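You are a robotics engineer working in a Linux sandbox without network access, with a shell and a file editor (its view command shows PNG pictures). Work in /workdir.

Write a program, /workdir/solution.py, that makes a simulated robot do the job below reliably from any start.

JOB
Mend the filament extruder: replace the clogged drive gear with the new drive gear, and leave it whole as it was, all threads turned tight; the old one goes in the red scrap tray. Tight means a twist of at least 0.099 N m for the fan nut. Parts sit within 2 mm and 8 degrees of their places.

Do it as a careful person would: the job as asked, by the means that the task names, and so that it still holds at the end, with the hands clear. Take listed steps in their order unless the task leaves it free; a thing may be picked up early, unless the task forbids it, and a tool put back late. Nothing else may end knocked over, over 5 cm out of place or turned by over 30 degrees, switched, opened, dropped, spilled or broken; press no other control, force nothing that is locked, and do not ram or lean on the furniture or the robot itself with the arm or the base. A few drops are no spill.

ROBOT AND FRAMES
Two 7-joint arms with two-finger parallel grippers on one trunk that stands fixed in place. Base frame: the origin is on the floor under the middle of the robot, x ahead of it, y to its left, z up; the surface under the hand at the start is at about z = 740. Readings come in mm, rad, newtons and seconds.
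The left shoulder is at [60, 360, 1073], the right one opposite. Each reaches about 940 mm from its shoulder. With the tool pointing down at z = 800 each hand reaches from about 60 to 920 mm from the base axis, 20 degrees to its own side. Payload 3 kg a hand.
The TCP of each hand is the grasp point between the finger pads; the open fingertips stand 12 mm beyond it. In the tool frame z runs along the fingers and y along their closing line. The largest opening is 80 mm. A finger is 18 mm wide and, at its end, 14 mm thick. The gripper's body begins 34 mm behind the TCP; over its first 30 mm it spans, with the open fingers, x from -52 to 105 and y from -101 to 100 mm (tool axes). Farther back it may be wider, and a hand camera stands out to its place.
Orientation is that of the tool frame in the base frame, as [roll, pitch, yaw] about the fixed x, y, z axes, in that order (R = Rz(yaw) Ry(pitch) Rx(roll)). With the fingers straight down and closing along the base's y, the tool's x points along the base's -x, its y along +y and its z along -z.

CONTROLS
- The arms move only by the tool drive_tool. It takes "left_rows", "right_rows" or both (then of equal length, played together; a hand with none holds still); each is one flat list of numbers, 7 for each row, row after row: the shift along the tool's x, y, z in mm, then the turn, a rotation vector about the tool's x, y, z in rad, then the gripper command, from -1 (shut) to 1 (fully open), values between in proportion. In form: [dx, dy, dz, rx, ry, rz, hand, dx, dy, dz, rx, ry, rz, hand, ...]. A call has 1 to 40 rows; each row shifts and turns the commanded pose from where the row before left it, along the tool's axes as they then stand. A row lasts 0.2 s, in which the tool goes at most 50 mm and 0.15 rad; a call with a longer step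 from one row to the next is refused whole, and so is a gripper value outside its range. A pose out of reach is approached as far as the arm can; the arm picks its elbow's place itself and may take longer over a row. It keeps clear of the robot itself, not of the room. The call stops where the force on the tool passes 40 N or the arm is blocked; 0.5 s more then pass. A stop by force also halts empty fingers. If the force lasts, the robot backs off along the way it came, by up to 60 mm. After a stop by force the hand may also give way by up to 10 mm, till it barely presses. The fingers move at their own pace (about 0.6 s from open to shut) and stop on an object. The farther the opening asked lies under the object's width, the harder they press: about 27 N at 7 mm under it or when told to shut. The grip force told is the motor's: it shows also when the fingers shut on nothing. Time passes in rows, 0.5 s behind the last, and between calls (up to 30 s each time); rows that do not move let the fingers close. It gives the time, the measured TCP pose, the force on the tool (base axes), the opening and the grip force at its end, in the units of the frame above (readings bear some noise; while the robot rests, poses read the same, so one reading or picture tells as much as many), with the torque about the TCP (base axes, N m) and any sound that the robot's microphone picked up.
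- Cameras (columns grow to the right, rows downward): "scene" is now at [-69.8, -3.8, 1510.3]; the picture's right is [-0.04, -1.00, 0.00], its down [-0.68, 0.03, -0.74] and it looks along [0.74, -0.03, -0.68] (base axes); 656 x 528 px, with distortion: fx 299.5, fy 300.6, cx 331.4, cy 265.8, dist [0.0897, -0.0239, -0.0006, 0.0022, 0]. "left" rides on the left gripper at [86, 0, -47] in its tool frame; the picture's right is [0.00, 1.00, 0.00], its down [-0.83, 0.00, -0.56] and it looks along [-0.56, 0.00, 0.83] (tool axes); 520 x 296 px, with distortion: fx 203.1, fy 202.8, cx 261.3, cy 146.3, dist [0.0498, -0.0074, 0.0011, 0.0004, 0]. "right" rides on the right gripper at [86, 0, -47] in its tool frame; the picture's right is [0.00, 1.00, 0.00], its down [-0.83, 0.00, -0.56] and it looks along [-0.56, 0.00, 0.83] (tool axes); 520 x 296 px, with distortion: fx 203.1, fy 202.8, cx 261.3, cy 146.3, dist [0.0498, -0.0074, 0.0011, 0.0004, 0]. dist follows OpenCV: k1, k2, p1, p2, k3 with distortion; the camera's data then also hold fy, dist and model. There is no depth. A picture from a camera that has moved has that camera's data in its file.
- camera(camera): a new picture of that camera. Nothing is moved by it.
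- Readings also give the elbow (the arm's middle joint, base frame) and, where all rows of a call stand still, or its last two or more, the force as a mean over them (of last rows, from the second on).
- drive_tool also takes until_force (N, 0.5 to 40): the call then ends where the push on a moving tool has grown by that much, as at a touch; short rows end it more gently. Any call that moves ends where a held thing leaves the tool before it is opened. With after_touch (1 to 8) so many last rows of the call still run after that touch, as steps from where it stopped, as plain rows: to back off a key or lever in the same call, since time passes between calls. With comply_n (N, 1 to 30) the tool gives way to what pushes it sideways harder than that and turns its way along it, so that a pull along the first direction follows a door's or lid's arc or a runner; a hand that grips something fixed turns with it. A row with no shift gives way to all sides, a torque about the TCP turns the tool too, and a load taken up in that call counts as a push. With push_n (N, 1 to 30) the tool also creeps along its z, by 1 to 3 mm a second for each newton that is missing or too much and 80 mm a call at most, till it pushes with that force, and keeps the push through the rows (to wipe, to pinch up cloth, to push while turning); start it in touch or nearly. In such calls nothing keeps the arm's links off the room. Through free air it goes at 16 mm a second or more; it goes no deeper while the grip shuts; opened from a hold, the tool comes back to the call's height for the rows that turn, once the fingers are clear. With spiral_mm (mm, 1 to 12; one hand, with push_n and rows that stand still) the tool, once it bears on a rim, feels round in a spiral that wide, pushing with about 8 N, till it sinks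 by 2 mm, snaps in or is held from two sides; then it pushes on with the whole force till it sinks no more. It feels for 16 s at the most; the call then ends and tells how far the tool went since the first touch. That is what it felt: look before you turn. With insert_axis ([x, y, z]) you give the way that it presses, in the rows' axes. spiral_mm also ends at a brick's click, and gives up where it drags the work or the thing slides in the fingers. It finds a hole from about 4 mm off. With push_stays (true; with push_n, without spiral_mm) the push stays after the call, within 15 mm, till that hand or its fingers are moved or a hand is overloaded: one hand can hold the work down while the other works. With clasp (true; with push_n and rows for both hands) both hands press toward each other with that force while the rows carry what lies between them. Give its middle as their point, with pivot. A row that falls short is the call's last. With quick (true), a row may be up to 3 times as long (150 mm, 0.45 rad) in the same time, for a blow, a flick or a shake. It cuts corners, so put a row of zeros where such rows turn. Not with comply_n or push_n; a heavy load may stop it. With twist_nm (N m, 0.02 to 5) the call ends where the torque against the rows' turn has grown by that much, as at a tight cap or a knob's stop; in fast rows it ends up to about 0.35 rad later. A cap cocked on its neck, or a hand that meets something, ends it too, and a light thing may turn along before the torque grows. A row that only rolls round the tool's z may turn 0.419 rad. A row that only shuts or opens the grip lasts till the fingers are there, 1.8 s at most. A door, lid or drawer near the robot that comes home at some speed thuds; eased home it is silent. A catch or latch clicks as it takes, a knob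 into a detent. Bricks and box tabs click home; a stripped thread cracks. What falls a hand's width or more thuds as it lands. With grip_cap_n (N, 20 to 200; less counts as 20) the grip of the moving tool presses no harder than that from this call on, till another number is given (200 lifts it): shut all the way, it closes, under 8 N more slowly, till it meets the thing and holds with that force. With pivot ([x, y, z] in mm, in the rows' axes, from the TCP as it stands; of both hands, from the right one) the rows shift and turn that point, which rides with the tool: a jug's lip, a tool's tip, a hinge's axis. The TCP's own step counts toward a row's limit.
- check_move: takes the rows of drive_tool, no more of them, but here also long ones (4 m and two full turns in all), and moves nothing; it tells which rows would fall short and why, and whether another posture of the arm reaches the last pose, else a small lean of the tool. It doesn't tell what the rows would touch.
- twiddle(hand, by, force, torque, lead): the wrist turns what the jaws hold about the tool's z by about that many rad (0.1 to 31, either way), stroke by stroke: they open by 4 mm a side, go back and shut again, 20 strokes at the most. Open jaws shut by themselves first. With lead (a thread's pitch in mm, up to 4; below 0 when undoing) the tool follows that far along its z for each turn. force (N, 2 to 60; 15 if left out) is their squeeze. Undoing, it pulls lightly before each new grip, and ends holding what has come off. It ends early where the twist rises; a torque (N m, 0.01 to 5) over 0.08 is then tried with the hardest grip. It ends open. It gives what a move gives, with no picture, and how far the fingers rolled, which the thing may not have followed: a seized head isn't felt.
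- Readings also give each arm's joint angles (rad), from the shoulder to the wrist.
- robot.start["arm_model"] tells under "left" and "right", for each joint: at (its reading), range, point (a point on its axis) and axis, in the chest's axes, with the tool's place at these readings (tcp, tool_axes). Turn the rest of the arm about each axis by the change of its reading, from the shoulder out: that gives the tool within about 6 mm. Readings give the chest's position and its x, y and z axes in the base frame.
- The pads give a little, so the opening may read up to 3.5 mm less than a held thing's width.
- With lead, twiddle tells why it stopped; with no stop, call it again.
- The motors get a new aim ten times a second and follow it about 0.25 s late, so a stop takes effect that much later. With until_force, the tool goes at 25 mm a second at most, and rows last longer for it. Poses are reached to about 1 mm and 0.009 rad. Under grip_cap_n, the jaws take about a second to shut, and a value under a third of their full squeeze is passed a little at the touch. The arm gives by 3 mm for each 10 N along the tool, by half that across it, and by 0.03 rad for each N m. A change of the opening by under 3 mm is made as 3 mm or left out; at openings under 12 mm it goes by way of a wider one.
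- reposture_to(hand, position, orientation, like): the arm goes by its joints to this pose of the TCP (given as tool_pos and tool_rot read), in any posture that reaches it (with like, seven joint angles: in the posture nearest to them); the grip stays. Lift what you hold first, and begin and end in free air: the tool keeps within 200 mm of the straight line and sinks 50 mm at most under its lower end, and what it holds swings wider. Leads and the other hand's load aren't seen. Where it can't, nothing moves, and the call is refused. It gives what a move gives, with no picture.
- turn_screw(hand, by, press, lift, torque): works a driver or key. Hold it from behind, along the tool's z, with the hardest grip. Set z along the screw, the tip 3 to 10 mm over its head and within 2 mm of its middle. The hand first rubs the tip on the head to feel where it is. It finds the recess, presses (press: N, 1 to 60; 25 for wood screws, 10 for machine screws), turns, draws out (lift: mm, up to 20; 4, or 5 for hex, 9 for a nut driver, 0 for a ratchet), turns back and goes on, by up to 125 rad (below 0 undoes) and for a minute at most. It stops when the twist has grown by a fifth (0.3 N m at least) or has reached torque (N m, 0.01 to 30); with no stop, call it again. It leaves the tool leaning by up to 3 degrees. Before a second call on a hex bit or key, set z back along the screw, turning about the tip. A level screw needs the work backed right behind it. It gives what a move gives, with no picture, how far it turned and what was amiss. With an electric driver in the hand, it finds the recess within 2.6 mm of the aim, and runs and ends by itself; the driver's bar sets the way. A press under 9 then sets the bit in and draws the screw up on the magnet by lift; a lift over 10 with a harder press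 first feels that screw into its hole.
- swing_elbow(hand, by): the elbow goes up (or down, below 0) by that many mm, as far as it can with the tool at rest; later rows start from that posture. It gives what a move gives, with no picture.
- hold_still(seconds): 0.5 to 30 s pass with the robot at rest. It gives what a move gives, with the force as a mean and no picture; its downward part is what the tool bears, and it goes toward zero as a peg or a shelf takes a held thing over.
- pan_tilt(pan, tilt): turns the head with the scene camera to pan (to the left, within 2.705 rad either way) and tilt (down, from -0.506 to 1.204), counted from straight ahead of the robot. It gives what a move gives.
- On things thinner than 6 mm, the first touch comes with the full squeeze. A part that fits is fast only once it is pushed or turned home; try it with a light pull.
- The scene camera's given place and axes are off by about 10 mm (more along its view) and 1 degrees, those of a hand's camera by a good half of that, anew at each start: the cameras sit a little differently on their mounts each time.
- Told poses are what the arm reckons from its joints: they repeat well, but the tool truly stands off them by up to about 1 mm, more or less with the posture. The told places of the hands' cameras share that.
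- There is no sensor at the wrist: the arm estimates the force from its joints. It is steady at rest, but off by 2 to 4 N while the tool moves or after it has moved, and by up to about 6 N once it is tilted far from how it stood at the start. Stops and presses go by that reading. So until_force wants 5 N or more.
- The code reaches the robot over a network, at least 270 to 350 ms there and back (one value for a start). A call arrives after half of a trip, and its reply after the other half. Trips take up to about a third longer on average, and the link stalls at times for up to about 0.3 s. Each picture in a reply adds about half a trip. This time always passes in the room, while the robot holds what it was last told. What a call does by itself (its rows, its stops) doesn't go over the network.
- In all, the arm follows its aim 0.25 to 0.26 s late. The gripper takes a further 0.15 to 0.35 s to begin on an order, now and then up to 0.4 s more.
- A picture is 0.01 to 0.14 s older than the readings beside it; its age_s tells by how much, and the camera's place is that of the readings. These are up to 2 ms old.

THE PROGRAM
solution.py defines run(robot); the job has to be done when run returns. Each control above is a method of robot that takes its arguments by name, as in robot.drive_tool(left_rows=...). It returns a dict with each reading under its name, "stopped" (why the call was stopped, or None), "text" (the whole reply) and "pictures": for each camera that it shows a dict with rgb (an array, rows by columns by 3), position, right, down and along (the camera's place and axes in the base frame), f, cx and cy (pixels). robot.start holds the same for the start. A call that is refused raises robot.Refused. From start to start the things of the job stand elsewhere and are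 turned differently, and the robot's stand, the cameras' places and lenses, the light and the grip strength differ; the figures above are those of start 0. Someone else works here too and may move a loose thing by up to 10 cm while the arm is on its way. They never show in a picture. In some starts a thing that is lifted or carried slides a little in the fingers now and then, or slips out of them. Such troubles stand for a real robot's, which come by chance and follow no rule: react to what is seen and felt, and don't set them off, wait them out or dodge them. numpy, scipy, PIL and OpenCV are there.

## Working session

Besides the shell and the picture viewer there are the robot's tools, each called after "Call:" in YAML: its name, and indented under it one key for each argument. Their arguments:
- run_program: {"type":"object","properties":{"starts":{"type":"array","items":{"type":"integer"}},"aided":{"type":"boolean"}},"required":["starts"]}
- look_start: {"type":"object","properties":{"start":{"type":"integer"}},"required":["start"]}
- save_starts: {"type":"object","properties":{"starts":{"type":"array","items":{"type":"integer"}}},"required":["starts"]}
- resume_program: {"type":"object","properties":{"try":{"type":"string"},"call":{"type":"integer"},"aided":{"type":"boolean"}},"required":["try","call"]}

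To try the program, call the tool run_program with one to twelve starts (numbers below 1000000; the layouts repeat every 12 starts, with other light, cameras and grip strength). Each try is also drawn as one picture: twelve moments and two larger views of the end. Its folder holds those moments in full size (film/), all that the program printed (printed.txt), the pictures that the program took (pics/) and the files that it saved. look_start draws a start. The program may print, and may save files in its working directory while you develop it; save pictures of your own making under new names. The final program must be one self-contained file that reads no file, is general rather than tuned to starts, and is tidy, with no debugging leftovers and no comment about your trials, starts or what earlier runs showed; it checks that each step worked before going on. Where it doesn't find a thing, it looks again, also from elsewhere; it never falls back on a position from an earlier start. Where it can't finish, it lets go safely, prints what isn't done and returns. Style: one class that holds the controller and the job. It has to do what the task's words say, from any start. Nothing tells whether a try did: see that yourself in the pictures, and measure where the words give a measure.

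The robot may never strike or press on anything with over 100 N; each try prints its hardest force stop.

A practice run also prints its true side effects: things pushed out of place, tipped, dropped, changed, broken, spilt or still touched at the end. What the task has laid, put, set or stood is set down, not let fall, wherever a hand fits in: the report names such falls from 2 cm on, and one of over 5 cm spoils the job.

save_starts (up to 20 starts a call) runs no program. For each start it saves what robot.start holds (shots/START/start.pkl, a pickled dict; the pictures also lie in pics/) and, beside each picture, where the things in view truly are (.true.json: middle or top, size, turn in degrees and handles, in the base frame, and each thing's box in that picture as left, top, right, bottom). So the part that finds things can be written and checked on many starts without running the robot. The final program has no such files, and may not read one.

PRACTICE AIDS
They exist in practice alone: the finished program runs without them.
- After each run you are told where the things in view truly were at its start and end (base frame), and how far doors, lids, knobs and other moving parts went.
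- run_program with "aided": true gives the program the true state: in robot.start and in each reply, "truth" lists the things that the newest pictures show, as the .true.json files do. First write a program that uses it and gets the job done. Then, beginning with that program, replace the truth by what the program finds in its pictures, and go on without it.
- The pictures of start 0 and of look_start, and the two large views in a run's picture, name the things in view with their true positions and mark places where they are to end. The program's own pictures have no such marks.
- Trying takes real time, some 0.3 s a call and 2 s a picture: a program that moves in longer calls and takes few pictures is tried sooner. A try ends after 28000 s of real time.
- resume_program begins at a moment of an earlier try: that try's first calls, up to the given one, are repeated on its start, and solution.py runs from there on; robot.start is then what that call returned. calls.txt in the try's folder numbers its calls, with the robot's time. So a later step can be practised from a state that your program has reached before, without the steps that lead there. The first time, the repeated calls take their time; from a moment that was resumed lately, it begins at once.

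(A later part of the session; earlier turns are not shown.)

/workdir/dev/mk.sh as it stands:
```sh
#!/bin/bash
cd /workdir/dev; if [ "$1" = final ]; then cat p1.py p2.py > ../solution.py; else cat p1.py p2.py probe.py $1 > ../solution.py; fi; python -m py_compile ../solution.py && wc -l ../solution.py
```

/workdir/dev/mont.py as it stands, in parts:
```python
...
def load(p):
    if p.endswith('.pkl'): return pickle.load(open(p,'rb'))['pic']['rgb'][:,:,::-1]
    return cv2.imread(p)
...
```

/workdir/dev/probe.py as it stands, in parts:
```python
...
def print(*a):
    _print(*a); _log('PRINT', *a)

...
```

Call:
run_program:
  starts: [100,101,102,103,104,105,106,107,108,109,110,111]

```text
start 100: the program ran to its end; ended at 933 s after 493 calls; force stops 0; side effects: none; picture: runs/022_start100/film.png
truly, at the start (base frame, mm): new drive gear middle [566.0, -12.0, 758.0], turned -110.0 degrees; heat sink middle [665.0, 130.0, 816.0], turned -90.0 degrees; nylon spacer middle [680.0, 114.0, 827.0], turned -90.0 degrees; nylon spacer middle [649.0, 145.0, 827.0], turned -90.0 degrees; cooling fan middle [665.0, 130.0, 837.0], turned -90.0 degrees; fan guard middle [665.0, 130.0, 844.0], turned -90.0 degrees; fan nut middle [680.0, 114.0, 853.0], turned -90.0 degrees; fan nut middle [649.0, 145.0, 853.0], turned -90.0 degrees; clogged drive gear middle [665.0, 130.0, 799.0], turned -90.0 degrees; red scrap tray top [664.0, -77.0, 752.0], turned 52.0 degrees; scrap tray middle [664.0, -77.0, 759.0], turned 52.0 degrees; extruder leaflet middle [976.0, -127.0, 873.0], turned -91.0 degrees; extruder motor middle [640.0, 119.0, 801.0], turned -90.0 degrees
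truly, at the end (base frame, mm): heat sink middle [662.0, 129.0, 816.0], turned -90.0 degrees; nylon spacer middle [647.0, 145.0, 827.0], turned -90.0 degrees; cooling fan middle [663.0, 130.0, 837.0], turned -90.0 degrees; fan guard middle [663.0, 129.0, 844.0], turned -90.0 degrees; fan nut middle [678.0, 114.0, 853.0], turned -52.0 degrees; fan nut middle [647.0, 145.0, 853.0], turned -54.0 degrees; clogged drive gear middle [663.0, -78.0, 762.0], turned -134.0 degrees; red scrap tray top [662.0, -78.0, 752.0], turned 52.0 degrees; extruder motor middle [638.0, 118.0, 801.0], turned -90.0 degrees
The extruder is mended.

start 101: the program ran to its end; ended at 1160 s after 548 calls; force stops 0; side effects: none; picture: runs/022_start101/film.png
truly, at the start (base frame, mm): new drive gear middle [648.0, -102.0, 758.0], turned 151.0 degrees; heat sink middle [715.0, 80.0, 816.0], turned -90.0 degrees; nylon spacer middle [730.0, 64.0, 827.0], turned -90.0 degrees; nylon spacer middle [699.0, 95.0, 827.0], turned -90.0 degrees; cooling fan middle [715.0, 80.0, 837.0], turned -90.0 degrees; fan guard middle [715.0, 80.0, 844.0], turned -90.0 degrees; fan nut middle [730.0, 64.0, 853.0], turned -90.0 degrees; fan nut middle [699.0, 95.0, 853.0], turned -90.0 degrees; red scrap tray top [785.0, -100.0, 752.0], turned -90.0 degrees; extruder motor middle [690.0, 69.0, 801.0], turned -90.0 degrees; teal kit board middle [755.0, 80.0, 762.0], turned -90.0 degrees; scrap tray middle [785.0, -100.0, 759.0], turned -90.0 degrees
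truly, at the end (base frame, mm): new drive gear middle [714.0, 80.0, 798.0], turned -164.0 degrees; heat sink middle [714.0, 80.0, 816.0], turned 90.0 degrees; nylon spacer middle [729.0, 65.0, 827.0], turned -95.0 degrees; nylon spacer middle [698.0, 95.0, 827.0], turned -89.0 degrees; cooling fan middle [714.0, 80.0, 837.0], turned -90.0 degrees; fan guard middle [714.0, 80.0, 844.0], turned -90.0 degrees; fan nut middle [729.0, 64.0, 853.0], turned -148.0 degrees; fan nut middle [698.0, 96.0, 853.0], turned -142.0 degrees; clogged drive gear middle [784.0, -100.0, 762.0], turned -135.0 degrees; red scrap tray top [784.0, -100.0, 752.0], turned -90.0 degrees
heat sink: it slipped out of the fingers
fan nut: it slipped out of the fingers
The extruder is mended.

start 102: the program ran to its end; ended at 949 s after 484 calls; force stops 0; side effects: none; picture: runs/022_start102/film.png
truly, at the start (base frame, mm): new drive gear middle [620.0, -147.0, 758.0], turned 153.0 degrees; heat sink middle [715.0, 30.0, 816.0], turned -90.0 degrees; nylon spacer middle [730.0, 14.0, 827.0], turned -90.0 degrees; nylon spacer middle [699.0, 45.0, 827.0], turned -90.0 degrees; cooling fan middle [715.0, 30.0, 837.0], turned -90.0 degrees; fan guard middle [715.0, 30.0, 844.0], turned -90.0 degrees; fan nut middle [730.0, 14.0, 853.0], turned -90.0 degrees; fan nut middle [699.0, 45.0, 853.0], turned -90.0 degrees; red scrap tray top [825.0, 21.0, 752.0], turned -65.0 degrees; extruder motor middle [690.0, 19.0, 801.0], turned -90.0 degrees; teal kit board middle [755.0, 30.0, 762.0], turned -90.0 degrees
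truly, at the end (base frame, mm): new drive gear middle [714.0, 29.0, 798.0], turned -162.0 degrees; heat sink middle [714.0, 30.0, 816.0], turned -90.0 degrees; nylon spacer middle [729.0, 14.0, 827.0], turned -90.0 degrees; nylon spacer middle [698.0, 45.0, 827.0], turned -90.0 degrees; cooling fan middle [714.0, 30.0, 837.0], turned -90.0 degrees; fan guard middle [714.0, 29.0, 844.0], turned -90.0 degrees; fan nut middle [730.0, 14.0, 853.0], turned -12.0 degrees; fan nut middle [699.0, 45.0, 853.0], turned -33.0 degrees; clogged drive gear middle [829.0, 16.0, 762.0], turned -180.0 degrees; red scrap tray top [824.0, 20.0, 752.0], turned -65.0 degrees
The extruder is mended.

start 103: the program ran to its end; ended at 1056 s after 552 calls; force stops 0; side effects: none; picture: runs/022_start103/film.png
truly, at the start (base frame, mm): new drive gear middle [674.0, -184.0, 758.0], turned -147.0 degrees; heat sink middle [715.0, 30.0, 816.0], turned -90.0 degrees; nylon spacer middle [730.0, 14.0, 827.0], turned -90.0 degrees; nylon spacer middle [699.0, 45.0, 827.0], turned -90.0 degrees; cooling fan middle [715.0, 30.0, 837.0], turned -90.0 degrees; fan guard middle [715.0, 30.0, 844.0], turned -90.0 degrees; fan nut middle [730.0, 14.0, 853.0], turned -90.0 degrees; fan nut middle [699.0, 45.0, 853.0], turned -90.0 degrees; red scrap tray top [785.0, -150.0, 752.0], turned -90.0 degrees; scrap tray middle [785.0, -150.0, 759.0], turned -90.0 degrees; extruder motor middle [690.0, 19.0, 801.0], turned -90.0 degrees
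truly, at the end (base frame, mm): new drive gear middle [714.0, 30.0, 798.0], turned -75.0 degrees; heat sink middle [714.0, 30.0, 816.0], turned -90.0 degrees; nylon spacer middle [730.0, 14.0, 827.0], turned -90.0 degrees; nylon spacer middle [698.0, 46.0, 827.0], turned -90.0 degrees; cooling fan middle [714.0, 30.0, 837.0], turned -90.0 degrees; fan guard middle [714.0, 30.0, 844.0], turned -91.0 degrees; fan nut middle [729.0, 15.0, 853.0], turned -83.0 degrees; fan nut middle [698.0, 46.0, 853.0], turned -124.0 degrees; clogged drive gear middle [782.0, -151.0, 762.0], turned -136.0 degrees; red scrap tray top [784.0, -150.0, 752.0], turned -90.0 degrees
The extruder is mended.

start 104: the program ran to its end; ended at 1101 s after 558 calls; force stops 0; side effects: none; picture: runs/022_start104/film.png
truly, at the start (base frame, mm): new drive gear middle [659.0, 100.0, 758.0], turned -73.0 degrees; heat sink middle [715.0, 30.0, 816.0], turned -90.0 degrees; nylon spacer middle [730.0, 14.0, 827.0], turned -90.0 degrees; nylon spacer middle [699.0, 45.0, 827.0], turned -90.0 degrees; cooling fan middle [715.0, 30.0, 837.0], turned -90.0 degrees; fan guard middle [715.0, 30.0, 844.0], turned -90.0 degrees; fan nut middle [730.0, 14.0, 853.0], turned -90.0 degrees; fan nut middle [699.0, 45.0, 853.0], turned -90.0 degrees; red scrap tray top [794.0, -92.0, 752.0], turned 70.0 degrees; extruder motor middle [690.0, 19.0, 801.0], turned -90.0 degrees; scrap tray middle [794.0, -92.0, 759.0], turned 70.0 degrees; teal kit board middle [755.0, 30.0, 762.0], turned -90.0 degrees
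truly, at the end (base frame, mm): new drive gear middle [715.0, 29.0, 798.0], turned -23.0 degrees; heat sink middle [714.0, 29.0, 816.0], turned -90.0 degrees; nylon spacer middle [730.0, 14.0, 827.0], turned -90.0 degrees; nylon spacer middle [699.0, 45.0, 827.0], turned -90.0 degrees; cooling fan middle [714.0, 29.0, 837.0], turned -90.0 degrees; fan guard middle [715.0, 29.0, 844.0], turned -91.0 degrees; fan nut middle [730.0, 14.0, 853.0], turned -154.0 degrees; fan nut middle [699.0, 45.0, 853.0], turned 96.0 degrees; clogged drive gear middle [794.0, -94.0, 762.0], turned -135.0 degrees; red scrap tray top [794.0, -93.0, 752.0], turned 70.0 degrees
fan nut: it slipped out of the fingers
The extruder is mended.

start 105: the program ran to its end; ended at 897 s after 474 calls; force stops 0; side effects: none; picture: runs/022_start105/film.png
truly, at the start (base frame, mm): new drive gear middle [621.0, -3.0, 758.0], turned 160.0 degrees; heat sink middle [715.0, 130.0, 816.0], turned -90.0 degrees; nylon spacer middle [730.0, 114.0, 827.0], turned -90.0 degrees; nylon spacer middle [699.0, 145.0, 827.0], turned -90.0 degrees; cooling fan middle [715.0, 130.0, 837.0], turned -90.0 degrees; fan guard middle [715.0, 130.0, 844.0], turned -90.0 degrees; fan nut middle [730.0, 114.0, 853.0], turned -90.0 degrees; fan nut middle [699.0, 145.0, 853.0], turned -90.0 degrees; red scrap tray top [736.0, -22.0, 752.0], turned 92.0 degrees; extruder motor middle [690.0, 119.0, 801.0], turned -90.0 degrees; scrap tray middle [736.0, -22.0, 759.0], turned 92.0 degrees; teal kit board middle [755.0, 130.0, 762.0], turned -90.0 degrees
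truly, at the end (base frame, mm): new drive gear middle [713.0, 129.0, 798.0], turned -156.0 degrees; heat sink middle [713.0, 130.0, 816.0], turned -90.0 degrees; nylon spacer middle [729.0, 114.0, 827.0], turned -90.0 degrees; nylon spacer middle [697.0, 145.0, 827.0], turned -90.0 degrees; cooling fan middle [713.0, 130.0, 837.0], turned -91.0 degrees; fan guard middle [713.0, 129.0, 844.0], turned -91.0 degrees; fan nut middle [729.0, 114.0, 853.0], turned -43.0 degrees; fan nut middle [698.0, 145.0, 853.0], turned -55.0 degrees; clogged drive gear middle [736.0, -24.0, 762.0], turned -126.0 degrees; red scrap tray top [734.0, -23.0, 752.0], turned 93.0 degrees
The extruder is mended.

start 106: the program ran to its end; ended at 1068 s after 569 calls; force stops 0; side effects: none; picture: runs/022_start106/film.png
truly, at the start (base frame, mm): new drive gear middle [566.0, -53.0, 758.0], turned -118.0 degrees; heat sink middle [665.0, 30.0, 816.0], turned -90.0 degrees; nylon spacer middle [680.0, 14.0, 827.0], turned -90.0 degrees; nylon spacer middle [649.0, 45.0, 827.0], turned -90.0 degrees; cooling fan middle [665.0, 30.0, 837.0], turned -90.0 degrees; fan guard middle [665.0, 30.0, 844.0], turned -90.0 degrees; fan nut middle [680.0, 14.0, 853.0], turned -90.0 degrees; fan nut middle [649.0, 45.0, 853.0], turned -90.0 degrees; clogged drive gear middle [665.0, 30.0, 799.0], turned -90.0 degrees; red scrap tray top [727.0, -100.0, 752.0], turned 165.0 degrees; scrap tray middle [727.0, -100.0, 759.0], turned 165.0 degrees; extruder motor middle [640.0, 19.0, 801.0], turned -90.0 degrees
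truly, at the end (base frame, mm): new drive gear middle [663.0, 30.0, 798.0], turned -77.0 degrees; heat sink middle [663.0, 31.0, 816.0], turned 90.0 degrees; nylon spacer middle [679.0, 15.0, 827.0], turned -65.0 degrees; nylon spacer middle [648.0, 46.0, 827.0], turned -89.0 degrees; cooling fan middle [663.0, 31.0, 837.0], turned -90.0 degrees; fan guard middle [663.0, 30.0, 844.0], turned -90.0 degrees; fan nut middle [678.0, 15.0, 853.0], turned -112.0 degrees; fan nut middle [648.0, 46.0, 853.0], turned -142.0 degrees; clogged drive gear middle [708.0, -96.0, 762.0], turned -68.0 degrees; red scrap tray top [725.0, -100.0, 752.0], turned 165.0 degrees
heat sink: it did not go on as it was held
The extruder is mended.

start 107: the program ran to its end; ended at 986 s after 534 calls; force stops 0; side effects: none; picture: runs/022_start107/film.png
truly, at the start (base frame, mm): new drive gear middle [637.0, 73.0, 758.0], turned -43.0 degrees; heat sink middle [715.0, 180.0, 816.0], turned -90.0 degrees; nylon spacer middle [730.0, 164.0, 827.0], turned -90.0 degrees; nylon spacer middle [699.0, 195.0, 827.0], turned -90.0 degrees; cooling fan middle [715.0, 180.0, 837.0], turned -90.0 degrees; fan guard middle [715.0, 180.0, 844.0], turned -90.0 degrees; fan nut middle [730.0, 164.0, 853.0], turned -90.0 degrees; fan nut middle [699.0, 195.0, 853.0], turned -90.0 degrees; red scrap tray top [744.0, -21.0, 752.0], turned -45.0 degrees; scrap tray middle [744.0, -21.0, 759.0], turned -45.0 degrees; extruder motor middle [690.0, 169.0, 801.0], turned -90.0 degrees; extruder leaflet middle [1030.0, -70.0, 873.0], turned -90.0 degrees
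truly, at the end (base frame, mm): heat sink middle [713.0, 180.0, 816.0], turned -90.0 degrees; nylon spacer middle [697.0, 196.0, 827.0], turned -89.0 degrees; cooling fan middle [714.0, 180.0, 837.0], turned -90.0 degrees; fan guard middle [713.0, 180.0, 844.0], turned -90.0 degrees; fan nut middle [728.0, 164.0, 853.0], turned 48.0 degrees; fan nut middle [698.0, 195.0, 853.0], turned 139.0 degrees; clogged drive gear middle [743.0, -22.0, 762.0], turned -135.0 degrees; red scrap tray top [742.0, -21.0, 752.0], turned -45.0 degrees; extruder motor middle [688.0, 169.0, 801.0], turned -90.0 degrees
new gear: it is not seen to sit right down in its place
The extruder is mended.

start 108: the program ran to its end; ended at 1020 s after 514 calls; force stops 0; side effects: none; picture: runs/022_start108/film.png
truly, at the start (base frame, mm): new drive gear middle [662.0, 105.0, 758.0], turned -27.0 degrees; heat sink middle [765.0, 130.0, 816.0], turned -90.0 degrees; nylon spacer middle [749.0, 145.0, 827.0], turned -90.0 degrees; cooling fan middle [765.0, 130.0, 837.0], turned -90.0 degrees; fan guard middle [765.0, 130.0, 844.0], turned -90.0 degrees; fan nut middle [780.0, 114.0, 853.0], turned -90.0 degrees; fan nut middle [749.0, 145.0, 853.0], turned -90.0 degrees; red scrap tray top [809.0, -56.0, 752.0], turned 110.0 degrees; extruder motor middle [740.0, 119.0, 801.0], turned -90.0 degrees; teal kit board middle [805.0, 130.0, 762.0], turned -90.0 degrees; scrap tray middle [809.0, -56.0, 759.0], turned 110.0 degrees
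truly, at the end (base frame, mm): new drive gear middle [764.0, 129.0, 798.0], turned 40.0 degrees; heat sink middle [763.0, 130.0, 816.0], turned -90.0 degrees; nylon spacer middle [779.0, 114.0, 827.0], turned -90.0 degrees; nylon spacer middle [748.0, 145.0, 827.0], turned -100.0 degrees; cooling fan middle [763.0, 130.0, 837.0], turned -90.0 degrees; fan guard middle [764.0, 129.0, 844.0], turned -90.0 degrees; fan nut middle [779.0, 114.0, 853.0], turned -6.0 degrees; fan nut middle [748.0, 145.0, 853.0], turned -37.0 degrees; clogged drive gear middle [816.0, -53.0, 758.0], turned 115.0 degrees; red scrap tray top [808.0, -57.0, 752.0], turned 110.0 degrees
clogged gear: it slipped out of the fingers
spacer: it slipped out of the fingers
The extruder is mended.

start 109: the program ran to its end; ended at 1158 s after 559 calls; force stops 0; side effects: none; picture: runs/022_start109/film.png
truly, at the start (base frame, mm): new drive gear middle [735.0, 122.0, 758.0], turned 157.0 degrees; heat sink middle [765.0, 30.0, 816.0], turned -90.0 degrees; nylon spacer middle [749.0, 45.0, 827.0], turned -90.0 degrees; cooling fan middle [765.0, 30.0, 837.0], turned -90.0 degrees; fan guard middle [765.0, 30.0, 844.0], turned -90.0 degrees; fan nut middle [780.0, 14.0, 853.0], turned -90.0 degrees; fan nut middle [749.0, 45.0, 853.0], turned -90.0 degrees; red scrap tray top [769.0, -177.0, 752.0], turned -134.0 degrees; extruder motor middle [740.0, 19.0, 801.0], turned -90.0 degrees; teal kit board middle [805.0, 30.0, 762.0], turned -90.0 degrees; scrap tray middle [769.0, -177.0, 759.0], turned -134.0 degrees
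truly, at the end (base frame, mm): new drive gear middle [764.0, 29.0, 798.0], turned 100.0 degrees; heat sink middle [764.0, 30.0, 816.0], turned -90.0 degrees; nylon spacer middle [779.0, 14.0, 827.0], turned -95.0 degrees; nylon spacer middle [748.0, 45.0, 827.0], turned -90.0 degrees; cooling fan middle [764.0, 30.0, 837.0], turned -90.0 degrees; fan guard middle [763.0, 29.0, 844.0], turned -90.0 degrees; fan nut middle [779.0, 14.0, 853.0], turned 55.0 degrees; fan nut middle [748.0, 45.0, 853.0], turned -15.0 degrees; clogged drive gear middle [769.0, -177.0, 762.0], turned -134.0 degrees; red scrap tray top [768.0, -178.0, 752.0], turned -134.0 degrees
new gear: it slipped out of the fingers
The extruder is mended.

start 110: the program ran to its end; ended at 1029 s after 493 calls; force stops 0; side effects: none; picture: runs/022_start110/film.png
truly, at the start (base frame, mm): new drive gear middle [616.0, -11.0, 758.0], turned -48.0 degrees; heat sink middle [715.0, -20.0, 816.0], turned -90.0 degrees; nylon spacer middle [730.0, -36.0, 827.0], turned -90.0 degrees; nylon spacer middle [699.0, -5.0, 827.0], turned -90.0 degrees; cooling fan middle [715.0, -20.0, 837.0], turned -90.0 degrees; fan guard middle [715.0, -20.0, 844.0], turned -90.0 degrees; fan nut middle [730.0, -36.0, 853.0], turned -90.0 degrees; fan nut middle [699.0, -5.0, 853.0], turned -90.0 degrees; red scrap tray top [706.0, -225.0, 752.0], turned -152.0 degrees; scrap tray middle [706.0, -225.0, 759.0], turned -152.0 degrees; extruder motor middle [690.0, -31.0, 801.0], turned -90.0 degrees
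truly, at the end (base frame, mm): new drive gear middle [714.0, -20.0, 798.0], turned -46.0 degrees; heat sink middle [714.0, -19.0, 816.0], turned -90.0 degrees; nylon spacer middle [729.0, -35.0, 827.0], turned -89.0 degrees; nylon spacer middle [698.0, -4.0, 827.0], turned -90.0 degrees; cooling fan middle [713.0, -20.0, 837.0], turned -90.0 degrees; fan guard middle [714.0, -20.0, 844.0], turned -90.0 degrees; fan nut middle [729.0, -35.0, 853.0], turned 28.0 degrees; fan nut middle [698.0, -4.0, 853.0], turned -19.0 degrees; clogged drive gear middle [706.0, -226.0, 762.0], turned -135.0 degrees; red scrap tray top [705.0, -225.0, 752.0], turned -152.0 degrees; scrap tray middle [705.0, -225.0, 759.0], turned -152.0 degrees
fan guard: it slipped out of the fingers
The extruder is mended.

start 111: the program ran to its end; ended at 1006 s after 512 calls; force stops 0; side effects: none; picture: runs/022_start111/film.png
truly, at the start (base frame, mm): new drive gear middle [664.0, -64.0, 758.0], turned -164.0 degrees; heat sink middle [715.0, 30.0, 816.0], turned -90.0 degrees; nylon spacer middle [730.0, 14.0, 827.0], turned -90.0 degrees; nylon spacer middle [699.0, 45.0, 827.0], turned -90.0 degrees; cooling fan middle [715.0, 30.0, 837.0], turned -90.0 degrees; fan guard middle [715.0, 30.0, 844.0], turned -90.0 degrees; fan nut middle [730.0, 14.0, 853.0], turned -90.0 degrees; fan nut middle [699.0, 45.0, 853.0], turned -90.0 degrees; red scrap tray top [746.0, -99.0, 752.0], turned -125.0 degrees; extruder motor middle [690.0, 19.0, 801.0], turned -90.0 degrees; scrap tray middle [746.0, -99.0, 759.0], turned -125.0 degrees
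truly, at the end (base frame, mm): new drive gear middle [714.0, 30.0, 798.0], turned -143.0 degrees; heat sink middle [714.0, 31.0, 816.0], turned -90.0 degrees; nylon spacer middle [729.0, 15.0, 827.0], turned -90.0 degrees; nylon spacer middle [698.0, 46.0, 827.0], turned -90.0 degrees; cooling fan middle [713.0, 31.0, 837.0], turned -90.0 degrees; fan guard middle [713.0, 30.0, 844.0], turned -90.0 degrees; fan nut middle [729.0, 15.0, 853.0], turned -25.0 degrees; fan nut middle [698.0, 46.0, 853.0], turned -115.0 degrees; clogged drive gear middle [741.0, -96.0, 762.0], turned -92.0 degrees; red scrap tray top [744.0, -99.0, 752.0], turned -125.0 degrees
fan guard: it slipped out of the fingers
fan nut: it did not go on as it was held
The extruder is mended.
```

```bash
cd /workdir/runs; ls 022_start106 022_start106/film | tr '\n' ' '; ls 022_start106/pics | wc -l; ls 022_start106/pics | head -8; cat 022_start106/printed.txt; head -3 022_start106/calls.txt; cat ../dev/mont.py ../dev/crop.py | head -50; python -c "
import json,glob
print(json.load(open(sorted(glob.glob('022_start106/pics/*.json'))[10])))"
```

```text
022_start106: calls.txt film film.png pics printed.txt solution.py  022_start106/film: 00_0s.png 01_45s.png 02_95s.png 03_138s.png 04_195s.png 05_274s.png 06_344s.png 07_472s.png 08_649s.png 09_804s.png 10_941s.png 11_1068s.png 210
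000_left.json
000_left.png
000_right.json
000_right.png
000_scene.json
000_scene.png
004_left.json
004_left.png
heat sink: it did not go on as it was held
The extruder is mended.
1 2.9 s drive_tool
2 6.8 s drive_tool
3 7.1 s camera
import sys,pickle,cv2,numpy as np
def load(p):
    if p.endswith('.pkl'): return pickle.load(open(p,'rb'))['pic']['rgb'][:,:,::-1]
    return cv2.imread(p)
if __name__=='__main__':
    out=sys.argv[1]; sc=float(sys.argv[2]); cols=int(sys.argv[3]); fs=sys.argv[4:]
    ims=[]
    for f in fs:
        im=cv2.resize(np.ascontiguousarray(load(f)),None,fx=sc,fy=sc,interpolation=cv2.INTER_CUBIC)
        cv2.putText(im,f.split('/')[-1],(5,18),0,0.6,(0,255,255),2)
        ims.append(im)
    h=max(i.shape[0] for i in ims); w=max(i.shape[1] for i in ims)
    W=np.zeros((h*((len(ims)+cols-1)//cols),w*cols,3),np.uint8)
    for k,i in enumerate(ims): W[(k//cols)*h:(k//cols)*h+i.shape[0],(k%cols)*w:(k%cols)*w+i.shape[1]]=i
    cv2.imwrite(out,W)
from ld import *
def crops(d,items,sc=7,size=(330,300),cols=4):
    """items: (call, point in station frame)"""
    M=dict(moments(d,[n for n,_ in items])); ims=[]
    for n,c in items:
        m=M[n]; v=m.look(); v.rgb=m.rgb; ims.append(draw(v,[],sc if len(c)==3 else c[3],c[:3],size,text=str(n)))
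    return ims
if __name__=='__main__':
    if os.path.exists('/tmp/a.png'): os.remove('/tmp/a.png')
    sheet(crops(sys.argv[1],eval(sys.argv[2])),4)
{'position': [541.5, -29.3, 929.4], 'right': [0.005, 1.0, -0.0003], 'down': [0.8263, -0.004, 0.5633], 'along': [0.5633, -0.0031, -0.8263], 'f': 203.1, 'cx': 261.3, 'cy': 146.3, 'fy': 202.8, 'dist': [0.0498, -0.0074, 0.0011, 0.0004, 0], 'model': 'radial', 'age_s': 0.077}
```

```bash
cd /workdir/runs; cat > /workdir/dev/picl.py <<'E'
import sys,json,glob
d=sys.argv[1]; lo,hi=int(sys.argv[2]),int(sys.argv[3]); T={int(l.split()[0]):l.split()[1] for l in open(d+'/calls.txt')}
for f in sorted(glob.glob(d+'/pics/*.json')):
    n=int(f.split('/')[-1][:3])
    if lo<=n<=hi: j=json.load(open(f)); print(f.split('/')[-1][:-5],T.get(n-1),[round(x) for x in j['position']],end=' | ')
print()
E
python ../dev/picl.py 022_start106 215 400; echo; python ../dev/picl.py 022_start107 215 320; echo;  python ../dev/picl.py 022_start108 205 290
```

```text
220_left 419.2 [584, 276, 839] | 222_left 424.5 [648, 131, 921] | 225_left 428.1 [648, 132, 882] | 229_left 434.6 [645, 296, 834] | 235_left 442.2 [644, 296, 838] | 237_left 446.0 [678, 101, 921] | 240_left 449.9 [680, 100, 882] | 245_left 458.1 [685, 275, 834] | 250_left 463.6 [684, 276, 838] | 252_left 468.6 [664, 116, 921] | 255_left 472.1 [665, 116, 872] | 260_left 479.6 [646, 227, 833] | 265_left 486.1 [645, 226, 839] | 267_left 489.4 [604, 90, 903] | 270_left 492.1 [604, 91, 863] | 274_left 497.6 [623, -59, 868] | 277_left 501.3 [624, -57, 844] | 282_left 509.1 [625, -58, 849] | 284_left 511.1 [557, 36, 847] | 287_left 516.6 [557, 36, 818] | 292_left 523.1 [605, 90, 931] | 295_left 527.3 [604, 91, 886] | 300_left 534.9 [604, 92, 930] | 302_left 538.2 [604, 90, 885] | 307_left 546.6 [603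, 90, 931] | 309_left 548.5 [604, 92, 884] | 314_left 557.3 [604, 91, 931] | 316_left 560.9 [604, 92, 885] | 321_left 568.1 [604, 90, 931] | 323_left 573.5 [604, 92, 886] | 328_left 583.1 [604, 90, 931] | 330_left 586.4 [604, 90, 885] | 339_left 605.7 [649, 89, 921] | 341_left 609.5 [646, 226, 838] | 344_left 614.0 [646, 226, 808] | 349_left 653.0 [666, 116, 920] | 356_left 665.2 [665, 116, 916] | 358_left 669.4 [645, 226, 832] | 363_left 679.1 [645, 227, 838] | 366_left 682.7 [497, 169, 997] | 368_left 684.6 [496, -90, 996] | 371_left 691.3 [647, 214, 839] | 377_left 699.8 [615, 71, 834] | 383_left 709.7 [519, 142, 930] | 385_left 711.5 [607, 209, 860] | 388_left 718.5 [569, 108, 859] | 391_left 721.4 [676, 220, 839] | 394_left 727.2 [677, 220, 809] | 399_left 735.9 [664, 117, 918] | 

217_left 422.0 [715, 266, 933] | 220_left 426.6 [716, 266, 903] | 224_left 432.6 [746, 486, 835] | 229_left 442.2 [744, 486, 839] | 232_left 445.8 [714, 266, 922] | 235_left 449.1 [716, 266, 893] | 239_left 456.3 [637, 427, 835] | 244_left 464.5 [635, 426, 839] | 247_left 469.1 [699, 282, 921] | 250_left 474.2 [700, 282, 883] | 254_left 478.2 [694, 446, 834] | 259_left 488.2 [695, 446, 838] | 262_left 491.7 [730, 251, 921] | 265_left 494.9 [730, 250, 883] | 269_left 501.5 [736, 426, 835] | 274_left 509.3 [735, 426, 838] | 276_left 511.6 [715, 266, 920] | 280_left 516.9 [716, 266, 872] | 284_left 524.0 [696, 376, 834] | 289_left 533.8 [695, 376, 839] | 291_left 537.2 [654, 242, 903] | 294_left 540.8 [655, 241, 866] | 299_left 547.2 [745, 66, 879] | 301_left 549.6 [744, 64, 855] | 306_left 556.7 [744, 63, 860] | 308_left 560.2 [638, 160, 849] | 311_left 566.2 [636, 159, 819] | 317_left 574.1 [654, 241, 930] | 319_left 578.3 [654, 241, 884] | 

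206_left 402.3 [684, 375, 839] | 208_left 407.8 [748, 231, 922] | 211_left 411.4 [749, 230, 882] | 216_left 418.4 [744, 385, 834] | 221_left 425.9 [743, 385, 838] | 223_left 430.4 [779, 201, 922] | 226_left 435.1 [780, 201, 882] | 231_left 451.6 [784, 375, 835] | 236_left 462.4 [784, 376, 838] | 238_left 464.3 [764, 215, 921] | 241_left 475.9 [765, 215, 872] | 246_left 490.5 [744, 326, 834] | 251_left 498.6 [745, 325, 838] | 253_left 502.3 [704, 190, 904] | 257_left 511.4 [703, 190, 864] | 261_left 520.1 [682, -4, 848] | 266_left 550.7 [684, -5, 855] | 270_right 557.8 [606, 82, 1011] | 272_right 559.3 [652, 19, 1009] | 274_right 561.7 [652, -13, 855] | 277_right 566.8 [652, -12, 826] | 285_right 579.8 [675, -62, 932] | 287_right 581.8 [522, 182, 998] | 290_right 588.5 [597, -2, 998] | 
```

```bash
cd /workdir/runs/022_start106/pics; cat > /workdir/dev/zoom.py <<'E'
import sys,cv2,numpy as np,os
x0,x1,y0,y1,sc,cols=map(int,sys.argv[1:7]); ims=[]
for n in sys.argv[7:]:
    im=cv2.resize(cv2.imread(n+'.png')[y0:y1,x0:x1],None,fx=sc,fy=sc,interpolation=cv2.INTER_CUBIC); cv2.putText(im,n[-12:],(5,18),0,0.6,(0,255,255),2); ims.append(im)
ims+=[ims[0]*0]*(-len(ims)%cols)
if os.path.exists('/tmp/a.png'): os.remove('/tmp/a.png')
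cv2.imwrite('/tmp/a.png',np.vstack([np.hstack(ims[i:i+cols]) for i in range(0,len(ims),cols)]))
E
python /workdir/dev/zoom.py 200 320 140 260 3 4 287_left 292_left 295_left 302_left 330_left 339_left 344_left 349_left 356_left 358_left 363_left 371_left; sed -n 286,372p ../calls.txt | awk '{printf "%s:%s%s ",$1,$2,($4=="camera"?"c":"")}'
```

```text
286:516.6 287:516.9c 288:519.0 289:519.2c 290:520.9 291:523.1 292:524.5 293:525.9 294:527.3 295:529.1 296:531.1 297:531.4c 298:534.6 299:534.9c 300:536.6 301:538.2 302:538.5c 303:540.7 304:542.6 305:545.4 306:546.6 307:546.9c 308:548.5 309:550.7 310:553.5 311:555.2 312:557.0 313:557.3c 314:560.6 315:560.9c 316:562.5 317:564.1 318:566.2 319:567.8 320:568.1c 321:569.8 322:573.5 323:573.8c 324:578.0 325:578.3c 326:582.8 327:583.1c 328:584.8 329:586.4 330:588.3 331:590.1 332:595.8 333:596.1c 334:597.8 335:599.4 336:601.0 337:602.6 338:605.7 339:606.0c 340:609.5 341:609.8c 342:613.7 343:614.0c 344:649.1 345:649.4c 346:651.1 347:652.7 348:653.0c 349:655.2 350:657.0 351:660.0 352:661.2 353:661.5c 354:663.0 355:665.2 356:668.0 357:669.4 358:670.6 359:672.6 360:674.2 361:674.5c 362:679.1 363:679.4c 364:681.1 365:682.7 366:683.0c 367:684.6 368:686.5 369:690.1 370:691.3 371:691.6c 372:693.0 
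```

View /tmp/a.png

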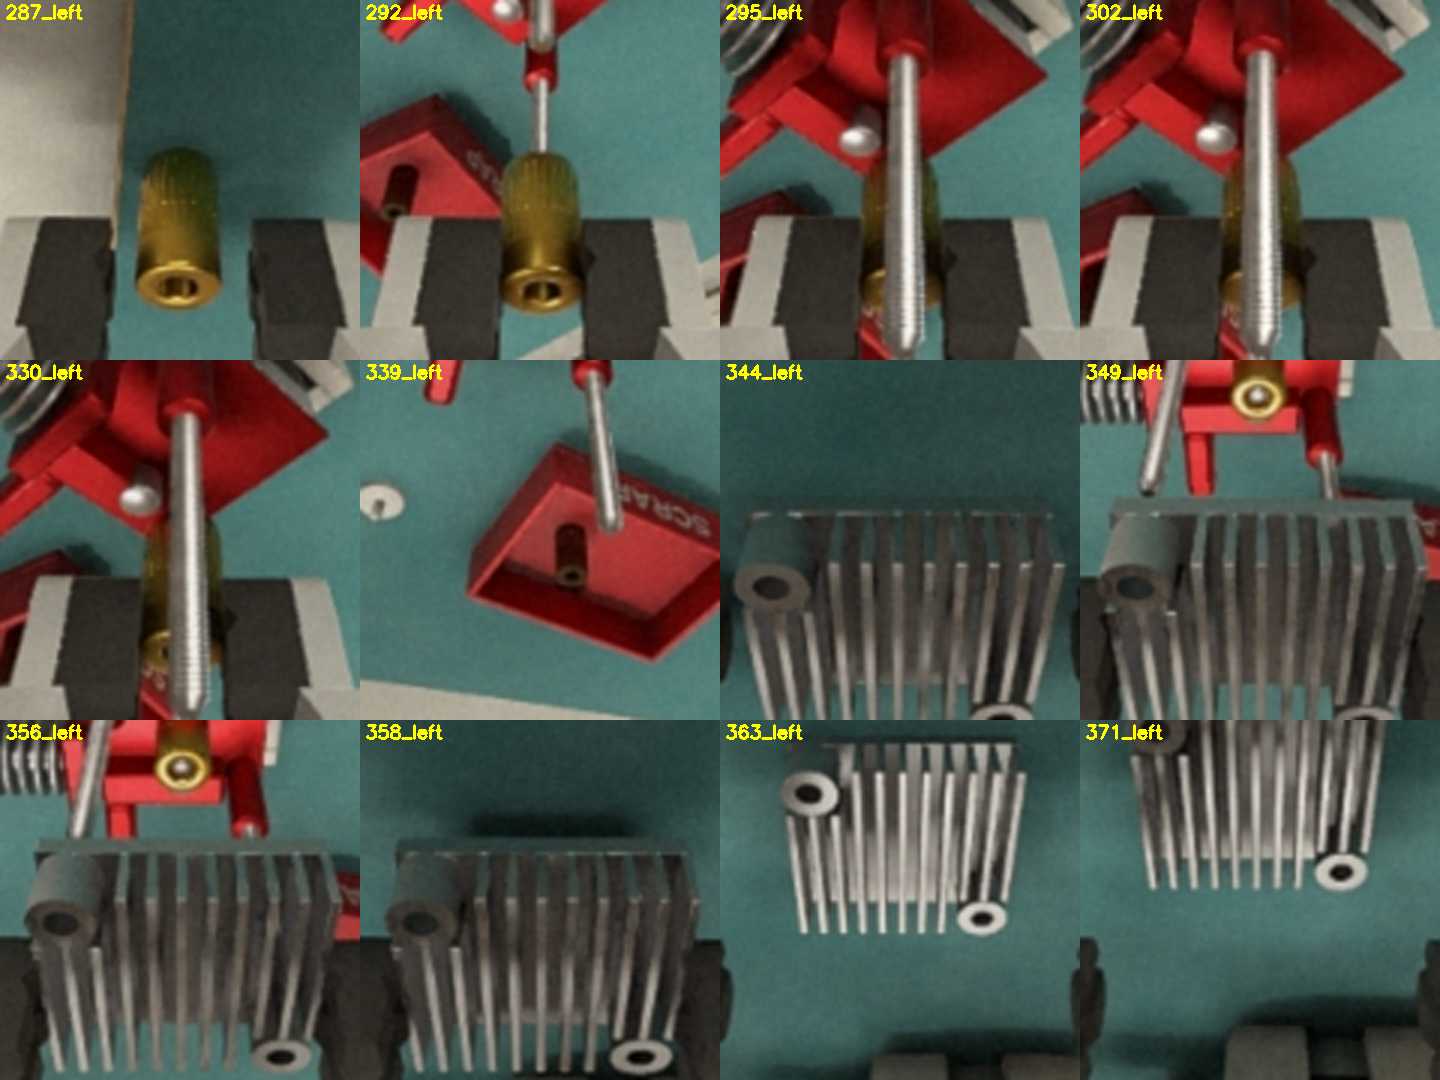

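```bash
cd /workdir/dev; ./mk.sh
```

```text
1436 ../solution.py
```

Call:
run_program:
  starts: [106,107,108,111]
  aided: true

```text
start 106: the program ran to its end; ended at 989 s after 519 calls; force stops 0; side effects: none; picture: runs/023_start106/film.png
truly, at the start (base frame, mm): new drive gear middle [566.0, -53.0, 758.0], turned -118.0 degrees; heat sink middle [665.0, 30.0, 816.0], turned -90.0 degrees; nylon spacer middle [680.0, 14.0, 827.0], turned -90.0 degrees; nylon spacer middle [649.0, 45.0, 827.0], turned -90.0 degrees; cooling fan middle [665.0, 30.0, 837.0], turned -90.0 degrees; fan guard middle [665.0, 30.0, 844.0], turned -90.0 degrees; fan nut middle [680.0, 14.0, 853.0], turned -90.0 degrees; fan nut middle [649.0, 45.0, 853.0], turned -90.0 degrees; clogged drive gear middle [665.0, 30.0, 799.0], turned -90.0 degrees; red scrap tray top [727.0, -100.0, 752.0], turned 165.0 degrees; scrap tray middle [727.0, -100.0, 759.0], turned 165.0 degrees; extruder motor middle [640.0, 19.0, 801.0], turned -90.0 degrees
truly, at the end (base frame, mm): new drive gear middle [664.0, 31.0, 798.0], turned -74.0 degrees; heat sink middle [664.0, 31.0, 816.0], turned -90.0 degrees; nylon spacer middle [680.0, 15.0, 827.0], turned -88.0 degrees; nylon spacer middle [648.0, 46.0, 827.0], turned -90.0 degrees; cooling fan middle [664.0, 31.0, 837.0], turned -90.0 degrees; fan guard middle [664.0, 30.0, 844.0], turned -90.0 degrees; fan nut middle [679.0, 15.0, 853.0], turned 145.0 degrees; fan nut middle [648.0, 46.0, 853.0], turned -48.0 degrees; clogged drive gear middle [708.0, -96.0, 762.0], turned -67.0 degrees; red scrap tray top [726.0, -99.0, 752.0], turned 165.0 degrees
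fan nut: it slipped out of the fingers
fan nut: it slipped out of the fingers
The extruder is mended.

start 107: the program ran to its end; ended at 917 s after 488 calls; force stops 0; side effects: none; picture: runs/023_start107/film.png
truly, at the start (base frame, mm): new drive gear middle [637.0, 73.0, 758.0], turned -43.0 degrees; heat sink middle [715.0, 180.0, 816.0], turned -90.0 degrees; nylon spacer middle [730.0, 164.0, 827.0], turned -90.0 degrees; nylon spacer middle [699.0, 195.0, 827.0], turned -90.0 degrees; cooling fan middle [715.0, 180.0, 837.0], turned -90.0 degrees; fan guard middle [715.0, 180.0, 844.0], turned -90.0 degrees; fan nut middle [730.0, 164.0, 853.0], turned -90.0 degrees; fan nut middle [699.0, 195.0, 853.0], turned -90.0 degrees; red scrap tray top [744.0, -21.0, 752.0], turned -45.0 degrees; scrap tray middle [744.0, -21.0, 759.0], turned -45.0 degrees; extruder motor middle [690.0, 169.0, 801.0], turned -90.0 degrees; extruder leaflet middle [1030.0, -70.0, 873.0], turned -90.0 degrees
truly, at the end (base frame, mm): heat sink middle [714.0, 181.0, 816.0], turned -90.0 degrees; nylon spacer middle [698.0, 196.0, 827.0], turned -90.0 degrees; cooling fan middle [714.0, 181.0, 837.0], turned -90.0 degrees; fan guard middle [714.0, 181.0, 844.0], turned -90.0 degrees; fan nut middle [729.0, 165.0, 853.0], turned -131.0 degrees; fan nut middle [698.0, 196.0, 853.0], turned -137.0 degrees; clogged drive gear middle [742.0, -21.0, 762.0], turned -135.0 degrees; red scrap tray top [743.0, -21.0, 752.0], turned -45.0 degrees; extruder motor middle [688.0, 169.0, 801.0], turned -90.0 degrees
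The extruder is mended.

start 108: the program ran to its end; ended at 994 s after 502 calls; force stops 0; side effects: none; picture: runs/023_start108/film.png
truly, at the start (base frame, mm): new drive gear middle [662.0, 105.0, 758.0], turned -27.0 degrees; heat sink middle [765.0, 130.0, 816.0], turned -90.0 degrees; nylon spacer middle [749.0, 145.0, 827.0], turned -90.0 degrees; cooling fan middle [765.0, 130.0, 837.0], turned -90.0 degrees; fan guard middle [765.0, 130.0, 844.0], turned -90.0 degrees; fan nut middle [780.0, 114.0, 853.0], turned -90.0 degrees; fan nut middle [749.0, 145.0, 853.0], turned -90.0 degrees; red scrap tray top [809.0, -56.0, 752.0], turned 110.0 degrees; extruder motor middle [740.0, 119.0, 801.0], turned -90.0 degrees; teal kit board middle [805.0, 130.0, 762.0], turned -90.0 degrees; scrap tray middle [809.0, -56.0, 759.0], turned 110.0 degrees
truly, at the end (base frame, mm): new drive gear middle [765.0, 130.0, 798.0], turned 37.0 degrees; heat sink middle [765.0, 130.0, 816.0], turned -90.0 degrees; nylon spacer middle [780.0, 114.0, 827.0], turned -90.0 degrees; nylon spacer middle [749.0, 145.0, 827.0], turned -90.0 degrees; cooling fan middle [765.0, 129.0, 837.0], turned -90.0 degrees; fan guard middle [765.0, 130.0, 844.0], turned -90.0 degrees; fan nut middle [780.0, 114.0, 853.0], turned -6.0 degrees; fan nut middle [749.0, 145.0, 853.0], turned -44.0 degrees; clogged drive gear middle [800.0, -59.0, 762.0], turned 136.0 degrees; red scrap tray top [809.0, -56.0, 752.0], turned 110.0 degrees
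fan guard: it slipped out of the fingers
The extruder is mended.

start 111: the program ran to its end; ended at 1094 s after 554 calls; force stops 0; side effects: none; picture: runs/023_start111/film.png
truly, at the start (base frame, mm): new drive gear middle [664.0, -64.0, 758.0], turned -164.0 degrees; heat sink middle [715.0, 30.0, 816.0], turned -90.0 degrees; nylon spacer middle [730.0, 14.0, 827.0], turned -90.0 degrees; nylon spacer middle [699.0, 45.0, 827.0], turned -90.0 degrees; cooling fan middle [715.0, 30.0, 837.0], turned -90.0 degrees; fan guard middle [715.0, 30.0, 844.0], turned -90.0 degrees; fan nut middle [730.0, 14.0, 853.0], turned -90.0 degrees; fan nut middle [699.0, 45.0, 853.0], turned -90.0 degrees; red scrap tray top [746.0, -99.0, 752.0], turned -125.0 degrees; extruder motor middle [690.0, 19.0, 801.0], turned -90.0 degrees; scrap tray middle [746.0, -99.0, 759.0], turned -125.0 degrees
truly, at the end (base frame, mm): new drive gear middle [714.0, 30.0, 799.0], turned -144.0 degrees; heat sink middle [714.0, 31.0, 816.0], turned -90.0 degrees; nylon spacer middle [730.0, 15.0, 827.0], turned -92.0 degrees; nylon spacer middle [698.0, 46.0, 827.0], turned -92.0 degrees; cooling fan middle [713.0, 31.0, 837.0], turned -90.0 degrees; fan guard middle [714.0, 30.0, 844.0], turned -90.0 degrees; fan nut middle [729.0, 15.0, 853.0], turned -114.0 degrees; fan nut middle [698.0, 46.0, 853.0], turned -112.0 degrees; clogged drive gear middle [741.0, -96.0, 762.0], turned -86.0 degrees; red scrap tray top [744.0, -99.0, 752.0], turned -125.0 degrees
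fan nut: it slipped out of the fingers
fan nut: it did not go on as it was held
The extruder is mended.
```

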